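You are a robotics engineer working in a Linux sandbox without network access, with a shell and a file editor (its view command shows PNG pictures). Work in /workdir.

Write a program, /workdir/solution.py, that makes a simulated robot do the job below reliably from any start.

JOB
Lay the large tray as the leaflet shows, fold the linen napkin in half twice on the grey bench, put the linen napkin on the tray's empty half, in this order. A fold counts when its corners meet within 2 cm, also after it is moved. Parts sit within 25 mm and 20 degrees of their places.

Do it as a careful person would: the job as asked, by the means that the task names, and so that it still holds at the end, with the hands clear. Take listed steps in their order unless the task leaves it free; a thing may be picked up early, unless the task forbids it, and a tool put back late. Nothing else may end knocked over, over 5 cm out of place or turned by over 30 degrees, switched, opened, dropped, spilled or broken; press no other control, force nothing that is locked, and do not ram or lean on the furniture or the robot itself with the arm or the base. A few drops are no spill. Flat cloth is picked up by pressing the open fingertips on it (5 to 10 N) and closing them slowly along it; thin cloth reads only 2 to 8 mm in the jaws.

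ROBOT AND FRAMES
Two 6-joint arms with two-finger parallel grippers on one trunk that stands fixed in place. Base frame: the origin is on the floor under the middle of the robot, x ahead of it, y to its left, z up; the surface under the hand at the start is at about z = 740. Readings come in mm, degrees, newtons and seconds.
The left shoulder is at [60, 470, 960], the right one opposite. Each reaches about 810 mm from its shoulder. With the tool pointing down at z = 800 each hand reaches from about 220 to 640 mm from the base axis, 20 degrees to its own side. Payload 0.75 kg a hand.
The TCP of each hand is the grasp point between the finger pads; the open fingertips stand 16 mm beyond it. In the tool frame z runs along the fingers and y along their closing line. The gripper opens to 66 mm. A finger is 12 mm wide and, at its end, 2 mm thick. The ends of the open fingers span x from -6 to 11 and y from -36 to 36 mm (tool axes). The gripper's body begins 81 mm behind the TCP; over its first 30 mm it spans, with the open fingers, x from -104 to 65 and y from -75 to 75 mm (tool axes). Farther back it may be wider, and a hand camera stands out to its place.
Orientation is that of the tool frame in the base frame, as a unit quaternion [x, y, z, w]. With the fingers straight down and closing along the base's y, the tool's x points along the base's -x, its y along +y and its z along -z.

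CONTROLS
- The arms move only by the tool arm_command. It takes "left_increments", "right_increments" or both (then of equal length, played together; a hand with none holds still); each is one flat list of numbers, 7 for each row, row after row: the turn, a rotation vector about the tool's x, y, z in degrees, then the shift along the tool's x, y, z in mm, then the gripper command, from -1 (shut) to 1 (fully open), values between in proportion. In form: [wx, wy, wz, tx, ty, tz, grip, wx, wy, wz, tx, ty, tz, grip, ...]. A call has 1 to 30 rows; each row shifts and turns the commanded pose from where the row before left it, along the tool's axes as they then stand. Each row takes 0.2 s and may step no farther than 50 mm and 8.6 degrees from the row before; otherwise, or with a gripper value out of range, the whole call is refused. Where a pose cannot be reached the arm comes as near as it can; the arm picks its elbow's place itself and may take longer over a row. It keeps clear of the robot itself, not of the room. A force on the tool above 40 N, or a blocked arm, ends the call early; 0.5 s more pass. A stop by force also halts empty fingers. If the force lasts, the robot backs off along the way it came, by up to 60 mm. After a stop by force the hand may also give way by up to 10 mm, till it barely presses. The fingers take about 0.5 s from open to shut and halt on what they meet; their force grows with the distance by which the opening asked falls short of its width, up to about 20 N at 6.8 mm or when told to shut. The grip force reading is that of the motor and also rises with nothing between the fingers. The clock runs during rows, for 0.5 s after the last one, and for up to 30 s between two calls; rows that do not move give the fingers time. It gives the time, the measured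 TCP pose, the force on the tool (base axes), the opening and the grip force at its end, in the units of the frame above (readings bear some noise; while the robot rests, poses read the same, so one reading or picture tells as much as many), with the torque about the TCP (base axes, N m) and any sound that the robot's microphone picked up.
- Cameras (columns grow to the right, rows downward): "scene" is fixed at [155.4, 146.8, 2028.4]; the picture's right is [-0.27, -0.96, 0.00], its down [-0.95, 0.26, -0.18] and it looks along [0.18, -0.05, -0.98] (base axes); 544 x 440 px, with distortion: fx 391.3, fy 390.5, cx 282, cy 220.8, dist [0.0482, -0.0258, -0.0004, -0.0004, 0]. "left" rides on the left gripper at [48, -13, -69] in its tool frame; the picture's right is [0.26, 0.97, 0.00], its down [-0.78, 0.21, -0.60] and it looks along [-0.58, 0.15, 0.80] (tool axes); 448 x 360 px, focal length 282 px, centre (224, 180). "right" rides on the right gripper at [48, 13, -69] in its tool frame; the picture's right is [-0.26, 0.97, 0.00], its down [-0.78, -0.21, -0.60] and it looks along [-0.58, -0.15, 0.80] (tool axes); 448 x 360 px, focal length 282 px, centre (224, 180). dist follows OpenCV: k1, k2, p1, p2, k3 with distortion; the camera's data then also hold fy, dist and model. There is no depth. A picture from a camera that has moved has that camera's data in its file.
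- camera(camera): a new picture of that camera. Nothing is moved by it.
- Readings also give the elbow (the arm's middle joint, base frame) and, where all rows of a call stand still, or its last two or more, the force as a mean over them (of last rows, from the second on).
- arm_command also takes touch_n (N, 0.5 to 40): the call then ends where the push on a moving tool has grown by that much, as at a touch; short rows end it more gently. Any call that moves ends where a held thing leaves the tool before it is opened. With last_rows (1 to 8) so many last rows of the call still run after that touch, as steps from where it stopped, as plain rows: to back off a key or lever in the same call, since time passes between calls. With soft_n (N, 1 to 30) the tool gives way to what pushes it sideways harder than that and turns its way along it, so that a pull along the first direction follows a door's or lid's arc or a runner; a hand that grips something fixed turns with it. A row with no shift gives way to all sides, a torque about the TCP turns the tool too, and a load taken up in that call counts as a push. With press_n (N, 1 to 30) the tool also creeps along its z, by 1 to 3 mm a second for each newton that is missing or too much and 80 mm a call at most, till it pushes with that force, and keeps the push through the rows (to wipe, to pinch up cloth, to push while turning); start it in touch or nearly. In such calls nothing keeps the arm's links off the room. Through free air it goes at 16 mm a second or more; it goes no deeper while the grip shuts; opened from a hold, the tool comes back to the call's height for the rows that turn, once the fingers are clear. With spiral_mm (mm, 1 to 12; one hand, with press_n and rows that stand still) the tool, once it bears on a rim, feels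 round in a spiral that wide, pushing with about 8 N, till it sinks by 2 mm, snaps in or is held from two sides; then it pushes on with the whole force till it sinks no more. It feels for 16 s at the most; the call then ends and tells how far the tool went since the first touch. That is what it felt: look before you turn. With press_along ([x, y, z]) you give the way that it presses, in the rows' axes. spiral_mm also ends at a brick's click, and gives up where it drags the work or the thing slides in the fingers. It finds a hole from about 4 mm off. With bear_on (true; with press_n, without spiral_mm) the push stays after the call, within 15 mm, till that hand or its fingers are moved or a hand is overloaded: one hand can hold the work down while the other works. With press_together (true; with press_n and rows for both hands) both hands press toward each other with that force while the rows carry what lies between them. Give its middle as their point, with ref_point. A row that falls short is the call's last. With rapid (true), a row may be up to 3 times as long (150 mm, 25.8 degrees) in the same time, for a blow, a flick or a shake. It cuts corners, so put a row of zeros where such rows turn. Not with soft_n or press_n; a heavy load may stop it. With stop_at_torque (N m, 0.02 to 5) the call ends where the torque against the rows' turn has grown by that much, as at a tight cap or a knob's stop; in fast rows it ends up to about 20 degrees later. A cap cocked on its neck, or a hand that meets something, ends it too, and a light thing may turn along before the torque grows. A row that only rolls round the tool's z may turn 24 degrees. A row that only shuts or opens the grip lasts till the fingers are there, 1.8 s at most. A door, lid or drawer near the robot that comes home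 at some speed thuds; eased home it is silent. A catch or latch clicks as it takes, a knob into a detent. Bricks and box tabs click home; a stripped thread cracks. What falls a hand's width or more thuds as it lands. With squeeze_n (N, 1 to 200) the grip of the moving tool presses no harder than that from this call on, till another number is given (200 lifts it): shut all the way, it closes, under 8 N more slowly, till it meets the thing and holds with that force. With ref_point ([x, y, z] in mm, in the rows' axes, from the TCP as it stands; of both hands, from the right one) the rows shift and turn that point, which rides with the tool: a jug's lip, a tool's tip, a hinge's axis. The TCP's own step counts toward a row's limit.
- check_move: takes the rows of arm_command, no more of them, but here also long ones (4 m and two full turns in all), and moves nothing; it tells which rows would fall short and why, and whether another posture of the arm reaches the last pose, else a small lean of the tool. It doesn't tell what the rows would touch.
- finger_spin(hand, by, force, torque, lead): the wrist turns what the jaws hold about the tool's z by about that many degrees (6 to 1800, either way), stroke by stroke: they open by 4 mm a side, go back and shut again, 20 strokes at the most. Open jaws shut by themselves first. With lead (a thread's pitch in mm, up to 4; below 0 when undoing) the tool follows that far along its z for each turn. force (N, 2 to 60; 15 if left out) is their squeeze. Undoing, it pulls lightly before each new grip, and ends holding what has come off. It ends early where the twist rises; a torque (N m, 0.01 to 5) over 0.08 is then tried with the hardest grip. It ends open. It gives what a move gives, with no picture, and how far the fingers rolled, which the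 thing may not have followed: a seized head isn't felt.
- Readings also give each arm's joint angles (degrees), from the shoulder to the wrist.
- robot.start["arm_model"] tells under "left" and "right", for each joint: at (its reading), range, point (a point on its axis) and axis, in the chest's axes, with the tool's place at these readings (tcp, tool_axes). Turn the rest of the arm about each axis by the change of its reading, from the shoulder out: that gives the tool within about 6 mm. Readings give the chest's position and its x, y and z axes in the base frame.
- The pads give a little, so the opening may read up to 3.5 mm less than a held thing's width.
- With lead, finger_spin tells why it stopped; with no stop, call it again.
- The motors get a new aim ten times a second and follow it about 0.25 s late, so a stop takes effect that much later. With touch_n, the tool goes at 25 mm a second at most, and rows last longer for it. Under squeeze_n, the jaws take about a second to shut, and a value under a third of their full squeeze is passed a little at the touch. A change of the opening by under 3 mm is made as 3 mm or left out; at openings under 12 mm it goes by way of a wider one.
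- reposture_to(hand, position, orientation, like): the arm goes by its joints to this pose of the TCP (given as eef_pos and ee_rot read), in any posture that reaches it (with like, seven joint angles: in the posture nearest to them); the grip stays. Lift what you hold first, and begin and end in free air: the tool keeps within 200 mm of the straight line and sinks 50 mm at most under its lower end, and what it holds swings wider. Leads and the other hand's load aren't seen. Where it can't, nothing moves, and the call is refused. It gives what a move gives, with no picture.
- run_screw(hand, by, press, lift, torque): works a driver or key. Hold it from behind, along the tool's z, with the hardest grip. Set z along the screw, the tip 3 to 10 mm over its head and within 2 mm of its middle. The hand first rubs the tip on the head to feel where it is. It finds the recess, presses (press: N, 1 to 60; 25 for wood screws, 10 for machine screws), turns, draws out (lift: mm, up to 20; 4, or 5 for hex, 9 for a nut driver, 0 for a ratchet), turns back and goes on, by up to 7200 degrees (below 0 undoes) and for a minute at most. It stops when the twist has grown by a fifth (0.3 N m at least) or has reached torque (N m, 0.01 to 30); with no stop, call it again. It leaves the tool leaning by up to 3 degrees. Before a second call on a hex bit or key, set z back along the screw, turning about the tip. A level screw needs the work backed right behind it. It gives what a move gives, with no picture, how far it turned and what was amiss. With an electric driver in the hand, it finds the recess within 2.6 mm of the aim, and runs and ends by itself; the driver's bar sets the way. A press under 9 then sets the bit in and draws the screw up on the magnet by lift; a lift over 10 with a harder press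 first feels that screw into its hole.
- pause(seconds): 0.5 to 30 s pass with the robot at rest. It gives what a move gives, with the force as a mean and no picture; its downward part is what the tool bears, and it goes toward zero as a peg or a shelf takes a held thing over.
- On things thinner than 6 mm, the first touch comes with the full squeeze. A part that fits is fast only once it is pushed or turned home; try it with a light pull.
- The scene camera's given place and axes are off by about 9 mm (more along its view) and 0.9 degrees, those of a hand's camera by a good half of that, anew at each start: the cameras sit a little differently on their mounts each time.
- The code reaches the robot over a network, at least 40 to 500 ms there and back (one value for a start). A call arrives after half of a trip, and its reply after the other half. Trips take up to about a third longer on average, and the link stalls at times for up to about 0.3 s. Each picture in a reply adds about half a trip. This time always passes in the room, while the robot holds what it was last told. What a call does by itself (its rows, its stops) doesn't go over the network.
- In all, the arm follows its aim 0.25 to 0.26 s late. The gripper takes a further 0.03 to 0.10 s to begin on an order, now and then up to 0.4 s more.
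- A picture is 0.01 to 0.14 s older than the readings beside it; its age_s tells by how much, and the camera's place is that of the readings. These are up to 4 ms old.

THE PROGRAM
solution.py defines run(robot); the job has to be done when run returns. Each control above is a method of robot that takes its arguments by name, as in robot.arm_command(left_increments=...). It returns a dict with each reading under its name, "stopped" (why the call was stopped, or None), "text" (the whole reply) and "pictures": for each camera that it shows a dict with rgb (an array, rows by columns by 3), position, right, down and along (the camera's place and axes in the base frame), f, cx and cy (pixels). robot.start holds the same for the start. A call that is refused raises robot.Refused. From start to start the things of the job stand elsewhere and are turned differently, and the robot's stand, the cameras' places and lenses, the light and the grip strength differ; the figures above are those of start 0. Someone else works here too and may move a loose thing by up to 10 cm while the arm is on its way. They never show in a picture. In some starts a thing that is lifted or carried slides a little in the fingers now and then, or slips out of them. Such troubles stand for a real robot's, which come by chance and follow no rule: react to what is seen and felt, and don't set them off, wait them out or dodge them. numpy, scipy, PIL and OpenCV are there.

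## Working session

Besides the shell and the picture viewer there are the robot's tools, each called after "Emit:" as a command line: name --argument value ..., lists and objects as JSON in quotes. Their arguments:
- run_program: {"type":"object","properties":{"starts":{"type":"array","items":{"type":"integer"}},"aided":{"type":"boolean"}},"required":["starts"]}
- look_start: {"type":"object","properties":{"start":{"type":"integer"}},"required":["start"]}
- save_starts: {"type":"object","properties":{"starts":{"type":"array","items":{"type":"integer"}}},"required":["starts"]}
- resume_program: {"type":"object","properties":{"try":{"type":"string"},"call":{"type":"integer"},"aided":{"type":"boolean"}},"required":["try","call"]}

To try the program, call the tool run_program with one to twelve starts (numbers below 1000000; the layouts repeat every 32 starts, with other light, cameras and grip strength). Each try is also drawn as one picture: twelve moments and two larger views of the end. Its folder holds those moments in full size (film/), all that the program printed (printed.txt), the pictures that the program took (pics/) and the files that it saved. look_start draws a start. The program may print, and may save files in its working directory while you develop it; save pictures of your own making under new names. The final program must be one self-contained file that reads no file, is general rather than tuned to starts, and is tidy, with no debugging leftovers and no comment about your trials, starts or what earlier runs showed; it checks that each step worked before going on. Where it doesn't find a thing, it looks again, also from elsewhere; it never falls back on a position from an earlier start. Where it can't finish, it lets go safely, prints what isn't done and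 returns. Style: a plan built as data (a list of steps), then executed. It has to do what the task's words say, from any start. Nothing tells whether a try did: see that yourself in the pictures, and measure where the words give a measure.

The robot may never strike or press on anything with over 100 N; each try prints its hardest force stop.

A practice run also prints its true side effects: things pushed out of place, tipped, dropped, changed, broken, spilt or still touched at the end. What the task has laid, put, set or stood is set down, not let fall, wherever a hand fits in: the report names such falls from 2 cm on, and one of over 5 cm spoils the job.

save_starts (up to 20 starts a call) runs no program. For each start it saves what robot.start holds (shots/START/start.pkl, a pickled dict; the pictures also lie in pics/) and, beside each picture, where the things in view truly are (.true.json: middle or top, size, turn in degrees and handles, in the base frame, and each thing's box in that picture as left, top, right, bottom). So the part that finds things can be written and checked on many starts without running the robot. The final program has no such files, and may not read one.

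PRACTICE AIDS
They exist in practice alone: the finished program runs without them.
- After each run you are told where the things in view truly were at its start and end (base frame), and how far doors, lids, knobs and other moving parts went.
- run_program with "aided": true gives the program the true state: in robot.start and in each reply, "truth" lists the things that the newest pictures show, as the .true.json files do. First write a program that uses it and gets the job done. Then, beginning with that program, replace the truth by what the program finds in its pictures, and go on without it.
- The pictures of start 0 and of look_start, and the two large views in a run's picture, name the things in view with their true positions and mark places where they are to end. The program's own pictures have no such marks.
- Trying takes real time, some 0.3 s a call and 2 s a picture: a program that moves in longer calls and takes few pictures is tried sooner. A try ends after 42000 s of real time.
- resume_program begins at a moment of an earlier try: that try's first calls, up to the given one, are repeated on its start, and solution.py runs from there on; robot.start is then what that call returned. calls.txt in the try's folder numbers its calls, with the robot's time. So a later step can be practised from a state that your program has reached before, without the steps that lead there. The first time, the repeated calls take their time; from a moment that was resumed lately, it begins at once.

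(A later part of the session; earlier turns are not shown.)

View /workdir/tmp/a.png

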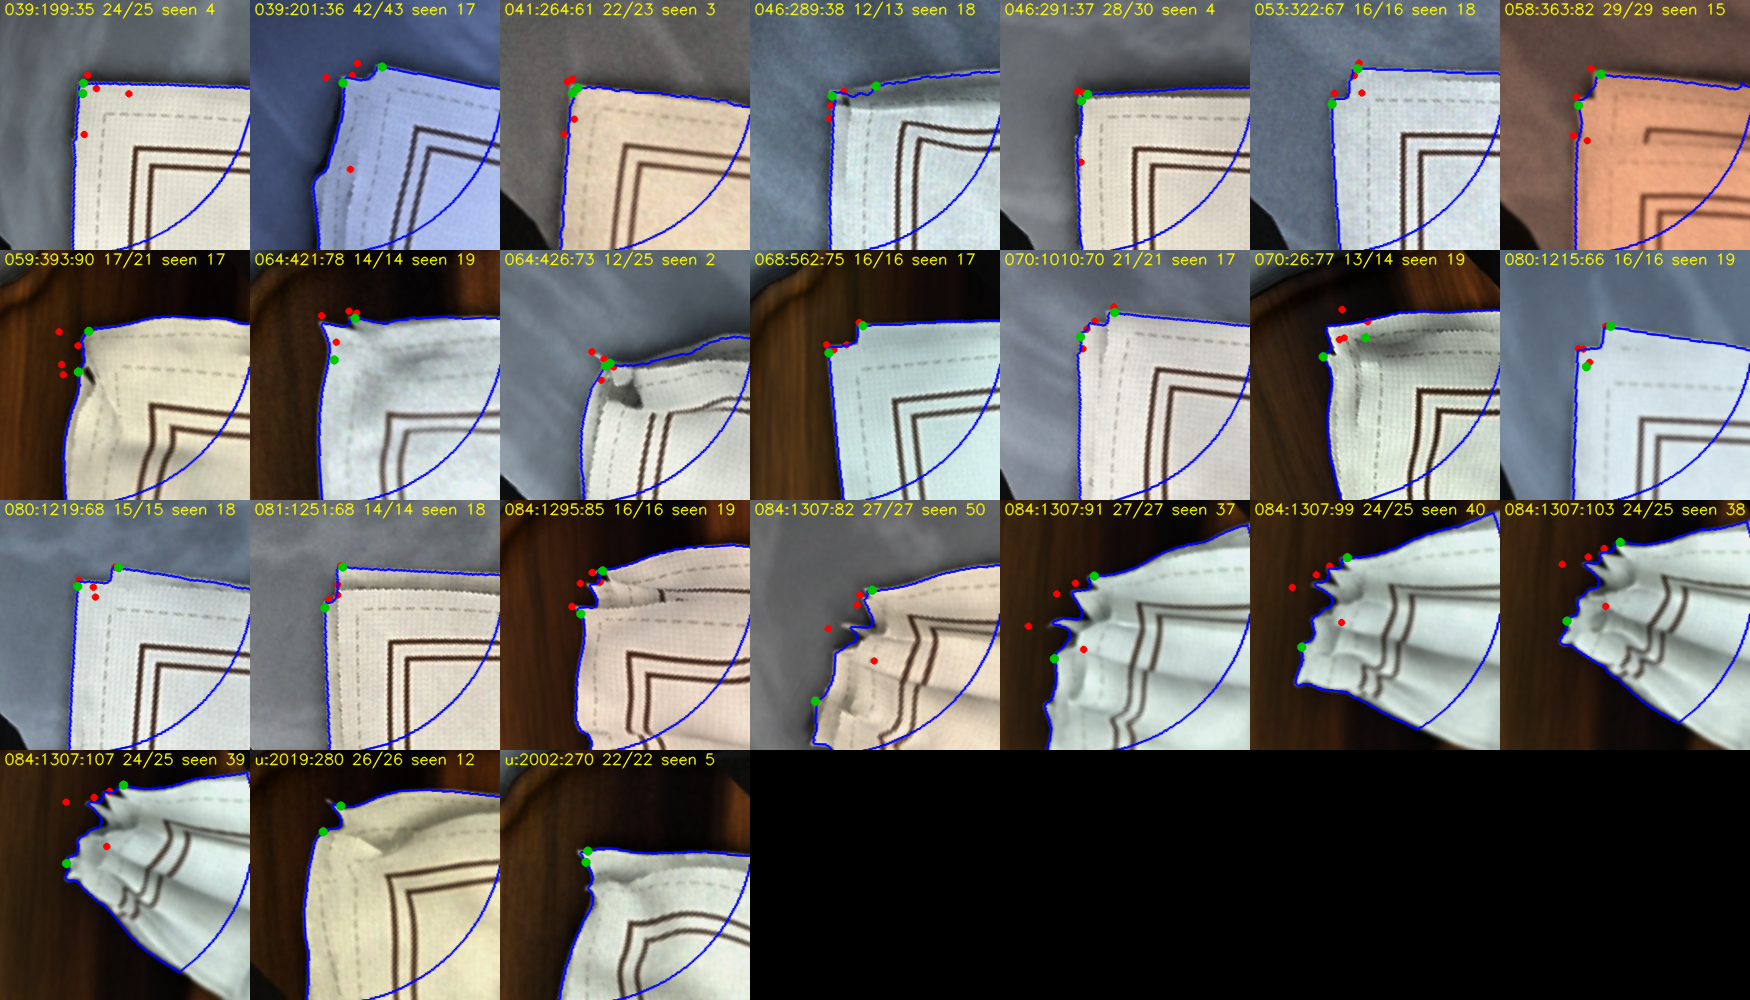

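```bash
cd /workdir && cat mk.sh && wc -l src/* && cat src/f_cloth.py
```

```text
#!/bin/bash
# mk.sh [exp.py]  -> solution.py with logging;  mk.sh final -> tidy file
cd /workdir
if [ "$1" = final ]; then cat $(ls src/*.py | grep -v zdev) | grep -v '# dev$' > solution.py
else cat src/*.py ${1:-/dev/null} > solution.py; fi
python3 -c "import ast;ast.parse(open('solution.py').read())"
  378 src/a_base.py
  118 src/b_see.py
  311 src/c_things.py
  232 src/d_table.py
  157 src/e_dishes.py
  403 src/f_cloth.py
   71 src/f_zdev.py
  132 src/g_plan.py
 1802 total


# Handling cloth

def tip_pose(point, axes):
    """The tool pose that puts the fingertips' lowest corners on cloth lying at the point."""
    corner = np.clip(axes[..., 2, :1] * -60, -6, 6)
    return point - axes[..., 0] * corner - axes[..., 2] * (TIP + 1.5), axes


def tip_of(pose):
    return pose[0] - tip_pose(np.zeros(3), pose[1])[0]


def leaning(direction, degrees):
    """The turn that moves a hand's body toward the direction."""
    return spin(np.cross(Z, direction), degrees)


def press(rig, poses, force):
    """Presses the fingertips on at the poses, tilted just as these say."""
    for push in (1.0, force):
        for arm in poses:
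            arm.push = push
        rig.follow({arm: [pose] for arm, pose in poses.items()}, step=3, touching=True)
    for _ in range(3):
        tilts = {arm: np.degrees(axes[2, 1] - arm.pose[1][2, 1]) for arm, (_, axes) in poses.items()}
        note("tilts", np.array(list(tilts.values())).round(2).tolist())  # dev
        if max(map(abs, tilts.values())) < 0.25:
            break
        rows = {}
        for arm, tilt in tilts.items():
            position, axes = arm.aim
            back = -tilt - 0.1 * np.sign(tilt) if abs(tilt) > 0.15 else 0
            turned = leaning(unit(at_height(axes[:, 1], 0)), back) @ axes
            rows[arm] = [(position + (axes - turned)[:, 2] * TIP, turned, arm.grip)] * 2
        rig.send(rows)


def close_slowly(rig, poses, opening, drift):
    """Shuts the pressed fingers; the hands drift by this vector for each millimetre that they close."""
    widths, rows = (opening, *np.arange(opening - 4, 12, -4), 0, 0, 0), {}
    for arm, (position, axes) in poses.items():
        pressed, first, *aims = arm.aims_along([(position + drift * (opening - width), axes) for width in widths])
        rows[arm] = [(pressed[0] + aim[0] - first[0], pressed[1] @ first[1].T @ aim[1], width / 33 - 1)
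                     for aim, width in zip(aims, widths[1:])]
    return rig.send(rows)


def hold_above(rig, poses, height, step):
    for arm in poses:
        arm.push = 0.0
    return rig.follow({arm: [(p + Z * height, axes)] for arm, (p, axes) in poses.items()}, step=step)


def descend(rig, poses, opening):
    for arm in poses:
        arm.grip = opening / 33 - 1
    for height, step in ((30, 20), (12, 8), (5, 5)):
        hold_above(rig, poses, height, step)
    note("above", *[(tip_of(arm.pose) - tip_of(pose)) for arm, pose in poses.items()])  # dev


def holds_cloth(arm):
    return 0.7 < arm.width < 10


def pinch(rig, poses, opening, force, drift=np.zeros(3)):
    """Presses the open fingertips on the cloth and closes them slowly along it; tells whether all hands hold it."""
    descend(rig, poses, opening)
    for _ in range(3):
        press(rig, poses, force)
        before = {arm: arm.pose for arm in poses}  # dev
        if not close_slowly(rig, poses, opening, drift):
            break
        closed = opening - min(arm.width for arm in poses)
        poses, opening = {arm: (p + drift * closed, axes) for arm, (p, axes) in poses.items()}, opening - closed
        for arm in poses:
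            arm.grip = opening / 33 - 1
    note_pinch(rig, poses, before); snap(rig, "pinch", *[arm.name for arm in poses]); cloth(rig, "pinch")  # dev
    for arm in poses:
        arm.push = 0.0
    return all(map(holds_cloth, poses))


def release(rig, poses):
    """Puts pinched cloth back where it was taken up, and lets go of it."""
    if any(arm.grip < -0.9 for arm in poses):
        hold_above(rig, poses, 5, 12)
        rig.jaws(poses, 16)
        hold_above(rig, poses, 50, 10)


def hover(table, poses):
    """Takes the hands to where their cameras look down on their poses on the napkin."""
    rig, napkin = table.rig, table.napkin
    table.park(*[arm for arm in rig.arms if arm not in poses])
    for arm in sorted(poses, key=lambda arm: gap(arm.pose[0], napkin.centre)):
        position, axes = poses[arm]
        backward = unit(at_height(axes[:, 0], 0))
        shifts = np.linspace(1, 0, 8)[:, None] * np.clip(100 - (position - napkin.centre) @ backward, 0, 70)
        spots, arm.grip = position + Z * 130 + backward * shifts, 1.0
        rig.travel({arm: (spots[np.minimum(arm.slack(spots, axes), 2).argmax()], axes)}, table.blocks(), rest=3)


def take_aim(table, poses, sure):
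    """The poses on the napkin, corrected by what each hand sees from above them; None if the napkin has moved."""
    hover(table, poses)
    corrected = {}
    for arm, (position, axes) in poses.items():
        TAG[0] = "hover napkin"  # dev
        tip = tip_of((position, axes))
        seen = table.napkin.as_seen(table.rig.look(arm), tip)
        if seen is None and not sure:
            return None
        corrected[arm] = position if seen is None else position + seen - tip, axes
    return corrected


class Fold:
    """A fold that both hands make: they pinch up its line near both ends, let the halves hang and lay them down."""

    def __init__(self, half, insets, nearer, grips, bias, low, taut, thickness, lays):
        """The hands pinch at most half from the line's middle, and the insets from the napkin's left and right edge.

        Each aims a little nearer to the robot, since pressed fingertips slide ahead and hanging cloth shifts.
        The grips are for one pinch after the other: how wide the fingers open and how much farther away they aim.
        The bias keeps the upper half a little shorter, so that the edges under it stay in sight.
        Jaws that read less than the thickness have missed a layer.
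        The lays are the ranges of x, y and heading at which the line may end, and of how far it trails till there."""
        self.half = self.widest = half
        self.insets, self.nearer, self.grips, self.bias = insets, nearer, grips, bias
        self.low, self.taut, self.thickness, self.lays = low, taut, thickness, np.transpose(combos(*lays))
        self.ridge = grips[0][0] / 2  # the cloth between the fingers
        self.drop = NAPKIN_SIDE / 2 - self.ridge - 5  # the cloth that hangs under them
        self.trail = NAPKIN_SIDE / 4 - self.ridge  # from them back to the middle of the laid napkin

    @property
    def pitches(self):
        """The pitches toward each other at which the hands do not meet."""
        pitches = np.arange(-8.0, 49, 4)
        return pitches[hull(*tip_pose(np.zeros(3), tool(0, pitches)))[..., 0].max(-1) < self.half - 6]

    def pose(self, arm, middle, angle, pitch, lean=0.0, half=None):
        """A hand's pose at its end of the line, which runs from the right hand toward angle."""
        axes = spin(polar(angle), lean) @ tool(angle + 90 + 90 * arm.side, pitch)
        return tip_pose(middle + polar(angle) * (half or self.half) * arm.side, axes)

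    def eases(self, arm, middles, angles, leans, blocks):
        """The ease of each line (first axis) with each pitch (second) and lean (third)."""
        pose = self.pose(arm, middles[:, None, None], angles[:, None, None], self.pitches[:, None], leans)
        return ease(arm, *pose, blocks, self.ridge)

    def prospect(self, table, middles, creases):
        """How easily both hands would pinch napkins with these middles whose creases lie toward these headings."""
        eases = [self.eases(arm, middles, creases + 180, vec(0), table.blocks()) for arm in table.rig.arms]
        return np.minimum(*(each.max((1, 2)) for each in eases))

    def pinches(self, arm, blocks):
        """For each pitch of the later stages, the ease of the pinch and its pitch, which differs where it has to."""
        eases = self.eases(arm, self.middle[None], vec(self.angle), vec(0), blocks)[0, :, 0]
        eases = np.where(self.pitches < 8, np.minimum(eases, 0), eases)  # slanted fingers get a better ridge
        changes = np.abs(self.pitches[:, None] - self.pitches)
        merits = np.where(changes > 0, np.minimum(eases, 5) - changes / 12, eases)
        return merits.max(1), self.pitches[merits.argmax(1)]

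    def set_line(self, napkin):
        """Puts the line through the napkin's middle, with its ends the insets from the edges."""
        corners = napkin.corners
        self.angle = heading(corners[0] - corners[1] + corners[3] - corners[2]) + 90
        left, right = (napkin.waist - corners[:2].mean(0)) @ polar(self.angle) + vec(-1, 1) * self.insets
        self.half = np.clip((left - right) / 2, 28, self.widest)
        self.middle = at_height(corners[:2].mean(0), BENCH_Z) + polar(self.angle) * (left - self.half)

    def free_lays(self, table):
        """The ends, directions and runs of the lays that keep the cloth on the bench and off all things."""
        ends, aheads, runs = at_height(self.lays[:, :3], BENCH_Z), polar(self.lays[:, 2]), self.lays[:, 3:]
        area = np.stack([ends + aheads * forward + np.cross(Z, aheads) * side * (self.half + 16)
                         for forward in np.linspace(15 - runs, self.ridge + 10, 5)
                         for side in np.linspace(-1, 1, 7)], 1)
        inside = np.minimum(area[..., 0] - table.front, PLATFORM.beside(area) - 50)
        free = np.min([inside, *[block.beside(area) for block in table.blocks()]], axis=(0, 2)) > 8
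        if not free.any():
            raise Trouble("there is no room to lay the napkin down")
        return ends[free], aheads[free], runs[free]

    def tilts(self, arm, tops, ends, aheads, angles, blocks):
        """For each lay, a hand's best tilts (two pitches and two leans), their ease and how well they suit cloth."""
        leans, index = np.arange(-40.0, 41, 10), np.arange(len(ends))
        signed = leans * np.sign(aheads[:, :1])
        strain = 8.0 * (np.abs(leans) > 30)  # the steepest leans are only for what is out of reach without them
        high, *lows = (np.minimum(self.eases(arm, middles, angles, signed[:, None], blocks) * 1.8, ENOUGH) - strain
                       for middles in (tops, ends + Z * 5, ends + aheads * (self.ridge + 10) + Z * 5))
        first, pinched = self.pinches(arm, blocks)
        eases = np.minimum(np.minimum(first[:, None], high.max(-1, keepdims=True)), np.minimum(*lows))
        liking = np.minimum(leans, 21) / 10 - np.abs(self.pitches[:, None] - 14) / 30
        pitch, lean = np.unravel_index((eases + liking).reshape(len(ends), -1).argmax(1), liking.shape)
        start = (high[index, pitch] + leans / 10).argmax(1)
        return (np.c_[pinched[pitch], self.pitches[pitch], signed[index, start], signed[index, lean]],
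                eases[index, pitch, lean], liking[pitch, lean] + leans[start] / 15)

    def plan(self, table, following):
        """Chooses where to lay the fold down, with an eye on the following step; returns the poses for the pinch."""
        arms = table.rig.arms
        self.set_line(table.napkin)
        ends, aheads, runs = self.free_lays(table)
        angles, tops = wrap(heading(aheads), 180) + 90, ends - aheads * runs + Z * (self.drop + 14)
        tilts, eases, likings = zip(*(self.tilts(arm, tops, ends, aheads, angles, table.blocks()) for arm in arms))
        worst = np.min([*eases, following.prospect(table, ends - aheads * self.trail, heading(aheads))], axis=0)
        best = np.argmax(worst + 3 * np.minimum(worst, 4) + sum(likings) + runs[:, 0] / 12)
        note("plan fold", self.middle, self.angle, "to", ends[best], angles[best], *[each[best] for each in tilts], "ease", worst[best], "run", runs[best, 0], "half", self.half)  # dev
        if worst[best] < -3:
            raise Trouble("the hands cannot fold the napkin from where it lies")
        self.top, self.end, self.end_angle, self.ahead = tops[best], ends[best], angles[best], aheads[best]
        self.hands = {arm: each[best] for arm, each in zip(arms, tilts)}
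        middle = self.middle - spin(Z, self.angle - self.end_angle) @ self.ahead * self.bias
        return {arm: self.pose(arm, middle - X * nearer, self.angle, self.hands[arm][0])
                for arm, nearer in zip(arms, self.nearer)}

    def take(self, rig, poses):
        """Pinches the line and lifts it a little; a hand that comes up with too little pinches again."""
        again = poses
        for attempt, (opening, farther) in enumerate(self.grips):
            if attempt:
                hold_above(rig, poses, 4, 8)
                rig.jaws(again, opening)
            if pinch(rig, {arm: (p + X * farther, axes) for arm, (p, axes) in again.items()}, opening, 11):
                hold_above(rig, poses, 3, 2)
                note("REL eased", *[a.width for a in rig.arms])  # dev
                hold_above(rig, poses, 25, 6)
                note("REL raised", *[a.width for a in rig.arms]); PROBE(self, rig)  # dev
            least = 0 if attempt else self.thickness
            again = {arm: pose for arm, pose in poses.items() if not holds_cloth(arm) or arm.width < least}
            if not again:
                return True
        return False

    def within_reach(self, arm, middle, angle, stage, half):
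        """A hand's pose at a stage from 0 (pinch) over 1 (top) to 2 (end), leaning as planned or as it can."""
        (first, later, high, low), changes = self.hands[arm], np.arange(-20.0, 21, 4)
        pitch, lean = np.interp(stage, (0, 1), (first, later)), np.interp(stage, (0, 1, 2), (0, high, low))
        half = half + 0.7 * (min(pitch, 6) - min(first, 6))  # the fingertips' lowest corners change sides
        positions, axes = self.pose(arm, middle, angle, pitch, lean + changes, half)
        best = np.argmax(np.minimum(arm.slack(positions, axes), 3) - np.abs(changes) / 10)
        if changes[best]: note("lean changed", arm.name, stage, changes[best], arm.slack(positions, axes)[[5, best]])  # dev
        return positions[best], axes[best]

    def run_through(self, rig, napkin):
        """With the line pinched, lifts it till the halves hang, trails them down on the bench and lets go."""
        tips = [tip_of(arm.pose) for arm in rig.arms]
        middle, half = at_height(np.mean(tips, axis=0), BENCH_Z), gap(*tips) / 2 + self.taut
        angle, up = self.angle + wrap(heading(tips[0] - tips[1]) - self.angle), at_height(middle, self.top[2])
        top, end, ahead, last = self.top, self.end, self.ahead, self.end_angle

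        def go(keys, half=half, **options):
            paths = {arm: [self.within_reach(arm, *key, half) for key in keys] for arm in rig.arms}
            return rig.follow(paths, **options)
        lift = [(up + (top - up) * t, angle + (last - angle) * t, t) for t in np.linspace(0, 1, 7)]
        if go(lift, step=18, swing=5, rest=2) and all(map(holds_cloth, rig.arms)):
            go(lift[-1:], step=18, swing=5, rest=2)
        note("REL up", *[a.width for a in rig.arms], rig.reply["stopped"])  # dev
        if not all(map(holds_cloth, rig.arms)):
            return False
        snap(rig, "hang", "left", "right")  # dev
        glide = gap(top, end) - self.drop + 30
        down = [(top + ahead * min(glide - 5, 90) - Z * 32, last, 1.2), (top + ahead * glide - Z * 35, last, 1.3),
                (top + ahead * (glide + 37) - Z * 66, last, 1.6), (end - ahead * 8 + Z * (self.low + 5), last, 2),
                (end + Z * self.low, last, 2)]
        if go(down, step=14):
            go(down[-2:], step=14)
        note("REL laid", *[a.width for a in rig.arms], rig.reply["stopped"]); snap(rig, "laid", "right"); cloth(rig, "laid")  # dev
        rig.jaws(rig.arms, 14)
        go([(end + ahead * (self.ridge + 10) + Z * z, last, 2) for z in (self.low, 40)], step=10, rest=0)
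        go([(end + ahead * (self.ridge + 10) + Z * 100, last, 2)], max(half, 100), step=20, rest=0)
        napkin.folds += 1
        napkin.centre, napkin.yaw = end - ahead * self.trail, heading(ahead) + 90 * (2 - napkin.folds)
        return True


class Drag:
    """One hand draws the folded napkin along by its closed corner, so that the layers stay together.

    One fingertip pins all layers down while the other one ploughs the crease up against it."""

    opening, depth, aside = 44, 34, 22

    @staticmethod
    def poses(points, yaws, sides, pitches, leans):
        return tip_pose(points, leaning(polar(yaws), leans) @ tool(yaws + sides, pitches))

    @staticmethod
    def hand(table):
        return min(table.rig.arms, key=lambda arm: gap(arm.shoulder, table.tray.centre))

    def prospect(self, table, middles, creases):
        """How easily napkins with these middles and headings would be taken, even if letting go turns them a little."""
        grips, yaws = middles + spin(Z, creases) @ vec(62, self.aside - 54, 0), creases + 10
        sides, pitches = combos((-90, 90), range(-8, 41, 8))
        poses = self.poses(grips[:, None], yaws[:, None], sides, pitches, 3)
        return ease(self.hand(table), *poses, table.blocks(), 30).max(1) + 4

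    @staticmethod
    def track(napkin, grip, goal, arrival):
        """Points for the fingertips that leave the napkin's middle at the goal, and how far it has turned at each."""
        lead, first = gap(grip, napkin.centre), heading(grip - napkin.centre)
        t = np.linspace(0, 1, 49)[:, None]
        shares = (1 - t) ** 3, 3 * t * (1 - t) ** 2, 3 * t * t * (1 - t), t ** 3
        end, span = goal + polar(arrival) * lead, gap(goal, napkin.centre)
        for _ in range(3):
            marks = grip, grip + polar(first) * span * 0.15, end - polar(arrival) * span * 0.6, end
            points = sum(mark * share for mark, share in zip(marks, shares))
            middles = [napkin.centre]
            for point in points[1:]:
                middles.append(point + polar(heading(middles[-1] - point)) * lead)
            end = end + at_height(goal - middles[-1], 0)
        turns = np.unwrap(heading(points - middles), period=360) - first
        gone = np.r_[0, np.cumsum(gap(points[1:], points[:-1]))]
        points[:, 2] = np.minimum(grip[2] + gone * 0.8, goal[2] + np.minimum(6 + (gone[-1] - gone) * 0.6, 32))
        return points[::4], turns[::4]

    def plan(self, table, goal):
        """Chooses the track and the hand's tilts along it; to reach far, the hand twists against the crease."""
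        arm, napkin, corners, blocks = self.hand(table), table.napkin, table.napkin.corners, table.blocks()
        crease = unit(corners[0] - corners[3])
        grip = corners[3] + crease * self.aside + np.cross(Z, crease) * self.depth
        grip[2] = table.level(napkin, napkin.centre) + 2
        sides, first, last, lean, twist = combos((-90, 90), *[range(-32, 41, 8)] * 2, (10, 20, 30), (0, -14, -28))
        outward, options = polar(heading(crease) - 90 + twist), []
        for askew in (0, -20, 20):
            points, turns = self.track(napkin, grip, goal, table.tray.yaw - 50 + askew)
            t = np.linspace(0, 1, len(points))[:, None]
            pitches = first + (last - first) * t
            leans = 2.5 + (7.5 + twist) * np.minimum(5 * t, 1) + (lean - 10 - twist) * t
            yaws = heading(outward) + turns[:, None] - twist * t
            swung = polar(yaws + sides - 20) * (first - pitches)[..., None] * 0.64  # the held cloth tilts with the hand
            poses = self.poses(points[:, None] + swung - crease * twist[:, None] / 3, yaws, sides, pitches, leans)
            start = poses[0][0] + outward * self.opening / 2, poses[1][0]
            smooth = np.abs(np.diff(arm.joints(*poses), axis=0)).max((0, 2)) < 90
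            eases = np.where(smooth, np.minimum(ease(arm, *poses, blocks, 30).min(0), ease(arm, *start, blocks)), -99)
            liking = lean / 15 + twist / 7 - np.abs(pitches - 8).mean(0) / 30 - np.abs(last - first) / 25
            merits = np.minimum(eases, 6) + 2 * np.minimum(eases, 2) + liking - abs(askew) / 5
            best = merits.argmax()
            path = list(zip(poses[0][:, best], poses[1][:, best]))
            options.append((merits[best], eases[best], outward[best], path, yaws[-1, best]))
            note("option", askew, eases[best], sides[best], first[best], last[best], lean[best], twist[best], yaws[-1, best])  # dev
        _, easiest, self.outward, self.path, self.yaw = max(options, key=lambda option: option[0])
        note("option taken", easiest, self.yaw, heading(self.outward) - heading(crease) + 90)  # dev
        if easiest < -1:
            raise Trouble("no hand can draw the napkin onto the tray")
        self.arm, self.goal = arm, goal
        return {arm: (self.path[0][0] + self.outward * self.opening / 2, self.path[0][1])}

    def take(self, rig, poses):
        return pinch(rig, poses, self.opening, 5, -self.outward * 0.55)

    def run_through(self, rig, napkin):
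        arm, (position, axes) = self.arm, self.path[-1]
        stopped = rig.follow({arm: self.path[1:]}, step=16)
        note("REL drawn", arm.width, stopped); snap(rig, "drawn", arm.name); cloth(rig, "drawn")  # dev
        held = holds_cloth(arm) and not stopped
        position, axes = (position, axes) if held else arm.pose
        rig.jaws([arm], 14)
        if rig.follow({arm: [(position + polar(self.yaw) * 24 + Z * z, axes) for z in (2, 80)]}, step=10):
            rig.move(arm, arm.pose[0] + Z * 60, step=10)
        if held:
            napkin.centre, napkin.yaw = self.goal, self.yaw
        else:
            napkin.centre = position - polar(napkin.yaw - 55) * 50
        return held


def corner_hold(table, arms, point, across, pitch=16, offset=np.zeros(3)):
    """A hand and its pose with the fingertips astride the point along the heading across, or that offset from it."""
    askew, sides, pitches = combos(range(-45, 46, 15), (-90, 90), range(-24, 41, 4))
    positions, axes = tip_pose(point, tool(across + askew + sides, pitches))
    positions = positions + axes @ offset
    eases = np.array([np.minimum(ease(arm, positions, axes, table.blocks(), 40), ENOUGH) for arm in arms])
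    merits = eases + 3 * np.minimum(eases, 3) - np.abs(pitches - pitch) / 8 - np.abs(askew) / 4
    hand, best = np.unravel_index(merits.argmax(), merits.shape)
    note("plan corner", arms[hand].name, across, askew[best], sides[best], pitches[best], eases[hand, best])  # dev
    if eases[hand, best] < 0:
        raise Trouble("no hand reaches the napkin's corner")
    return arms[hand], (positions[best], axes[best])


def slide_together(table, arm, tips):
    """Presses one fingertip on each of two tips of cloth, slides them toward each other and pats the pleat flat."""
    rig, opening = table.rig, min(gap(*tips) + 8, 60)
    _, pose = corner_hold(table, [arm], tips.mean(0) + polar(table.napkin.yaw - 45) * 6.5, heading(tips[1] - tips[0]))
    table.send(arm, (pose[0] + Z * 60, pose[1]), opening)
    descend(rig, {arm: pose}, opening)
    press(rig, {arm: pose}, 7)
    snap(rig, "slide", arm.name); before = {arm: arm.pose}  # dev
    rig.jaws([arm], *np.linspace(opening, 13.5, int(opening / 4) - 2)[1:])
    note_pinch(rig, {arm: pose}, before); snap(rig, "slid", arm.name)  # dev
    hold_above(rig, {arm: pose}, 40, 8)
    snap(rig, "lifted", arm.name); note("RESULT lifted", true_spread(rig))  # dev
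    rig.jaws([arm], 0)
    descend(rig, {arm: pose}, 0)
    press(rig, {arm: pose}, 7)
    hold_above(rig, {arm: pose}, 40, 8)
    table.napkin.slides += 1
    table.napkin.scatter = opening
```

```bash
cd /workdir && cat src/g_plan.py && cat src/f_zdev.py && cat t103.py
```

```text
# The steps and the plan

def take_napkin(table, action, aim):
    """Pinches the napkin where the action's plan says, looking again and trying again where that is needed."""
    rig, napkin, doubted = table.rig, table.napkin, None
    for _ in range(6):
        poses = take_aim(table, action.plan(table, aim), doubted is not None and gap(doubted, napkin.centre) < 12)
        doubted = None if poses else napkin.centre
        if poses:
            if action.take(rig, poses) and action.run_through(rig, napkin):
                return table.locate(napkin)
            release(rig, poses)
        table.locate(napkin)
    raise Trouble("the napkin cannot be picked up")


def fold(table, action, following):
    table.locate(table.napkin)
    take_napkin(table, action, following)


def even_out(table):
    """Looks closely whether the four corners meet, and slides them together for as long as they do not."""
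    rig, napkin, spread = table.rig, table.napkin, np.inf
    for attempt, height in enumerate((130, 140, 150, 140, 130)):
        corner, across = napkin.corners[1], napkin.yaw + 45
        arm = corner_hold(table, rig.arms, corner, across)[0]
        table.send(*corner_hold(table, [arm], corner, across, 0, vec(40, 0, -height)))
        TAG[0] = "tips"  # dev
        tips = napkin.tips(rig.look(arm))
        note("RESULT tips", None if tips is None else gap(*tips), "true", true_spread(rig))  # dev
        if tips is None:
            table.locate(napkin)
            continue
        spread = gap(*tips)
        if attempt == 4 or spread < min(15 + 1.5 * napkin.slides, 18):
            break
        slide_together(table, arm, tips)
    if spread > 22:
        print("The napkin's corners are not seen to meet.")


def put_napkin(table, action, right, back):
    table.locate(table.tray)
    table.locate(table.napkin)
    goal = table.tray.spot(right, back)
    take_napkin(table, action, goal)
    note("RESULT carry", table.napkin.centre - goal, table.napkin.yaw)  # dev
    if gap(table.napkin.centre, goal) > 50:
        raise Trouble("the napkin lies off the middle of the tray's empty half")


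def confirm(table, *parts):
    amiss = first_amiss(table, parts, 9)
    if amiss:
        raise Trouble(f"the {amiss[0].name} has left its place")


def saucer_place(table):
    return table.tray.spot(88, 39), 0


def cup_place(table):
    """The cup stands in the saucer's well with its handle toward the robot."""
    return table.saucer.centre + Z * 4, table.tray.yaw + 180


def sachet_place(table):
    """The sachet goes a little farther forward where the saucer would leave no room for a finger."""
    spot, backward = table.tray.spot(86, -79), polar(table.tray.yaw)
    return spot - backward * np.clip(117 - (table.saucer.centre - spot) @ backward, 0, 10), table.tray.yaw + 90


def make_plan(table):
    """The job as a list of steps: what each does in words, its function and what that is given."""
    saucer, cup, sachet = (table.saucer, saucer_place), (table.cup, cup_place), (table.sachet, sachet_place)
    first = Fold(half=124, insets=(16, 16), nearer=(2.5, 0.5), grips=((57, 0), (66, 4), (66, 4)),
                 bias=1.8, low=7, taut=1, thickness=0,
                 lays=((360, 380, 400, 420, 440, 450, 460, 470), range(-120, 161, 20), range(-115, -64, 10),
                       (145, 165, 185)))
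    second = Fold(half=46, insets=(21, 12), nearer=(1.5, 0.5), grips=((60, 0), (39, 0), (48, 0)),
                  bias=0.5, low=13, taut=0, thickness=1.85,
                  lays=(range(380, 531, 15), range(-60, 161, 20), (-15, 0, 15), (178, 205, 230)))
    drag = Drag()
    return [
        ("calibrate the arms and the cameras", calibrate),
        ("find the things on the bench", survey),
        ("set the saucer on the tray", lay, saucer),
        ("set the cup on the saucer", lay, saucer, cup),
        ("lay the sugar sachet in front of the saucer", lay, saucer, cup, sachet),
        ("fold the napkin in half", fold, first, second),
        ("fold the napkin in half again", fold, second, drag),
        ("make the napkin's corners meet", even_out),
        ("put the napkin on the tray's empty half", put_napkin, drag, -93, 1),
        ("make the napkin's corners meet on the tray", even_out),
        ("see that the tray is still laid", confirm, saucer, cup, sachet),
    ]


def let_go_safely(table):
    """Sets down whatever a hand still holds and takes both hands clear."""
    rig = table.rig
    for arm in rig.arms:
        arm.push = 0.0
        position, axes = arm.pose
        if arm.grip < -0.9 and arm.width > 0.7:
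            lower(rig, arm, (at_height(position, BENCH_Z + 25), axes), 8)
            rig.jaws([arm], arm.width + 12, squeeze_n=200)
        if position[2] < BENCH_Z + 120:
            rig.move(arm, at_height(arm.pose[0], BENCH_Z + 140), step=15)
    table.park(*rig.arms)


@dev  # dev
def run(robot):
    table = Table(Rig(robot))
    begin(table)  # dev
    plan = make_plan(table)
    for index, (name, step, *details) in enumerate(plan):
        try:
            step(table, *details)
            done(table, name)  # dev
        except Exception as reason:
            if not isinstance(reason, Trouble): note(traceback.format_exc())  # dev
            print(f"Could not {name}: {reason}.")
            print("Not done:", "; ".join(entry[0] for entry in plan[index:]) + ".")
            note("TROUBLE", name, reason)  # dev
            break
    let_go_safely(table)
    snap(table.rig, "final", "scene")  # dev


import pickle, traceback
np.set_printoptions(precision=1, suppress=True, linewidth=220)
LOG = []; NOTES = []; TAG = ['']; VARIANT = {}; A = np.array
def note(*a):
    NOTES.append(' '.join(str(round(float(x), 2)) if isinstance(x, (float, np.floating)) else str(x).replace('np.float64', '') for x in a))
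def thing(truth, name):
    return next((t for t in truth or [] if t['name'] == name), None)
def _picture(self, name):
    r = self.robot.camera(camera=name); pic = r['pictures'][name]; self.truth = r.get('truth')
    LOG.append(dict(tag=TAG[0], cam=name, pic=pic, truth=self.truth, t=r.get('time_s'), scene_error=self.scene_error.copy(), arms={a.name: copy.deepcopy(a.__dict__) for a in self.arms}))
    note('pic', len(LOG) - 1, name, TAG[0], r.get('time_s'))
    return View(pic)
Rig.picture = _picture
def snap(rig, tag, *cams):
    TAG[0] = tag
    for c in cams: rig.picture(c)
    TAG[0] = ''
def show(rig, tag, *arms):
    for a in arms:
        note(f"{tag} {a.name[0]} t={rig.reply['time_s']} pos {a.pose[0]} lag {a.aim[0] - a.reading[0]} {turn_of(a.aim[1] @ a.reading[1].T)} F {a.force} w {a.width} g {rig.reply[a.name + '_finger_force']} stop {rig.reply['stopped']}")
def dev(main):
    def run(robot):
        try: main(robot)
        except Exception: NOTES.append(traceback.format_exc()); print('CRASH', traceback.format_exc()[-300:])
        pickle.dump(LOG, open('log.pkl', 'wb')); pickle.dump(CALLS, open('calls.pkl', 'wb')); open('notes.txt', 'w').write('\n'.join(NOTES) + '\n')
    return run
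def cloth(rig, tag=''):
    t = thing(rig.truth, 'linen napkin')
    if t:
        c = np.array(t['own_corners']); note('  napkin', tag, c.astype(int).tolist(), t['top_z'], t['lies_open'], np.array(t['corners'])[:, :2].astype(int).tolist()); return c
NAMES = {'tray': 'large wooden tray', 'saucer': 'green saucer', 'cup': 'green cup', 'napkin': 'linen napkin'}
def true_place(truth, name):
    t = thing(truth, NAMES.get(name, name))
    if not t: return None
    c, yaw = A(t['centre']), t.get('yaw', 0.); standing = name == 'sugar sachet' and 80 < t['tilt'] < 100
    if name == 'cup': c = c - polar(yaw) * 16.5
    elif name not in ('saucer', 'napkin'): yaw += 90
    return at_height(c, 740 if standing or name == 'napkin' else t['foot_top_z'][0]), yaw, standing
def report(table, th):
    p = true_place(table.rig.truth, th.name)
    if p: note('ERR', th.name, th.centre - p[0], round(wrap(th.yaw - p[1], th.symmetry)) if th.name not in ('saucer', 'napkin') else '')
    if th.name == 'napkin': cloth(table.rig, 'seen')
def note_pinch(rig, poses, before):
    for arm, pose in poses.items():
        across = pose[1][:, 1] * np.sign(pose[1][:, 1] @ (pose[0] - arm.shoulder))
        note("REL pinch", arm.name[0], "level", *[round(np.degrees(p[1][:, 1] @ across * p[1][2, 1]), 1) for p in (before[arm], arm.pose)], "shift", *[round((tip_of(p) - tip_of(pose)) @ across, 1) for p in (before[arm], arm.pose)], "z", round(tip_of(before[arm])[2] - 740, 1), "F", round(arm.force[2]), "w", arm.width, rig.reply["stopped"])
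def begin(table):
    k = int(abs(table.rig.robot.start['pictures']['scene']['position'][0] * 10)); vary(k); note('VARIANT', VARIANT)
def vary(k): pass
def PROBE(fold, rig): pass
def done(table, name):
    extra = ''
    if 'napkin' in name and 'calib' not in name:
        t = thing(table.rig.truth, 'linen napkin')
        if t:
            c = A(t['own_corners']); d = np.linalg.norm(c[:, None] - c, axis=2)
            extra = np.sort(d, 1)[:, 1].round().tolist() if table.napkin.folds == 1 else round(d.max())
    note('RESULT', name, table.rig.reply['time_s'], extra)
CALLS = []
_send = Rig.send
def _logged(self, rows, **options):
    before = {a.name: a.aim for a in self.arms}; out = _send(self, rows, **options)
    CALLS.append(dict(tag=TAG[0], options=options, reply={k: v for k, v in self.reply.items() if k not in ('pictures', 'text', 'truth')}, arms={a.name: copy.deepcopy(a.__dict__) for a in self.arms}, moved=[a.name for a in rows]))
    if out and 'touch_n' not in options: note('STOP', self.reply['time_s'], out, [(a.name, a.pose[0].round().tolist(), a.force.round().tolist()) for a in rows])
    return out
Rig.send = _logged
def true_spread(rig):
    t = thing(getattr(rig, 'truth', None), 'linen napkin')
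    return t and round(pdist(A(t['own_corners'])).max())
from t102 import *
P=dict(dark=0.3,tint=0.7,cos=0.7,sh=0.44,sh2=0.46,back=16,fill=0)
def open_corner(self, view, tries=2):
    corner = self.corners[1]
    points = grid(corner, 76, 0.5, corner[2] - 1).reshape(305, 305, 3)
    rgb = sample(cv2.GaussianBlur(view.rgb, (0, 0), 0.6), view.project(points))
    white, tint = rgb.min(2), np.log((rgb[..., :1] + 4) / (rgb[..., 1:] + 4))
    beside, shown, away = self.blocks()[0].beside(points), np.isfinite(white), gap(points, corner)
    inside, outside = shown & (beside < -8) & (away < 75), shown & (beside > 12) & (away < 54)
    if min(inside.sum(), outside.sum()) < 500 or shown[away < 34].mean() < 0.8:
        return None
    def likeness(values, percentile=50):
        ground = np.nanpercentile(values[outside], percentile)
        return (values - ground) / (np.nanmedian(values[inside]) - ground)
    lit = likeness(white, 75) > 0.5
    bright = (white > P['dark']*np.median(white[inside])) if P['dark'] else likeness(white) > 0.2
    shaded = bright & (likeness(ndimage.gaussian_filter(tint[..., 1], 1.2)) > P['tint'])
    cloth = (closed(ndimage.binary_opening(lit | shaded), 9) > 0) & (away < 72)
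    cloth = ndimage.binary_fill_holes(part_at(cloth, inside))
    if tries and 20 < away[cloth].min(initial=99) < 72:
        self.corners[1] = points[cloth][away[cloth].argmin()] + Z
        return open_corner(self,view, tries - 1)
    inside &= ndimage.binary_erosion(closed(lit, 15), iterations=12, border_value=1)
    if not inside.any():
        return None
    parts = ndimage.label(inside & (tint[..., 0] > np.percentile(tint[inside, 0], (50, 98)).mean()))[0]
    return points, np.where(shown, cloth, np.nan), (parts > 0) & (np.bincount(parts.ravel())[parts] > 200)
def tips(self, view):
    seen = open_corner(self,view)
    if seen is None:
        return None
    (points, cover, stripes), corner, outward = seen, self.corners[1], polar(self.yaw + 135)
    cloth, share, away = cover > 0, ndimage.gaussian_filter(cover, 6, truncate=2), gap(points, corner)
    g=np.stack(np.gradient(share),-1); facing=-(g@outward[:2])>P['cos']*np.linalg.norm(g,axis=-1)
    if P['cos']<=-1: facing=facing|True
    tips, ahead = points[cloth & facing & (share < P['sh']) & (away < 36)], np.where(cloth, points @ outward, -np.inf)
    on_free_edge = cloth & (share < P['sh2']) & (away < self.scatter) & ((points - corner) @ polar(self.yaw) < 12)
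    strays = points[on_free_edge & (ahead == ndimage.maximum_filter(ahead, 19))]
    if not len(tips) or not stripes.any():
        return None
    top = points[stripes][np.argmax(points[stripes] @ outward)] + outward * 29.5
    top = points[cloth][gap(points[cloth], top).argmin()]
    tips = np.r_[tips[tips @ outward > np.max(tips @ outward) - P['back']], strays, [top]]
    self.dbg = points[cloth & ~ndimage.binary_erosion(cloth)]
    return tips[list(np.unravel_index(gap(tips[:, None], tips).argmax(), (len(tips),) * 2))]
if __name__=='__main__':
    for ch in (dict(dark=0.3,cos=-1),dict(dark=0,cos=0.7),dict(dark=0.3,cos=0.7),dict(dark=0.3,cos=0.8),dict(dark=0.35,cos=0.8,tint=.8),dict(dark=0.3,cos=0.9,tint=.7)):
        P.update(ch); print(ch); o=evaluate(tips); print(o[-9:,1].round())
```

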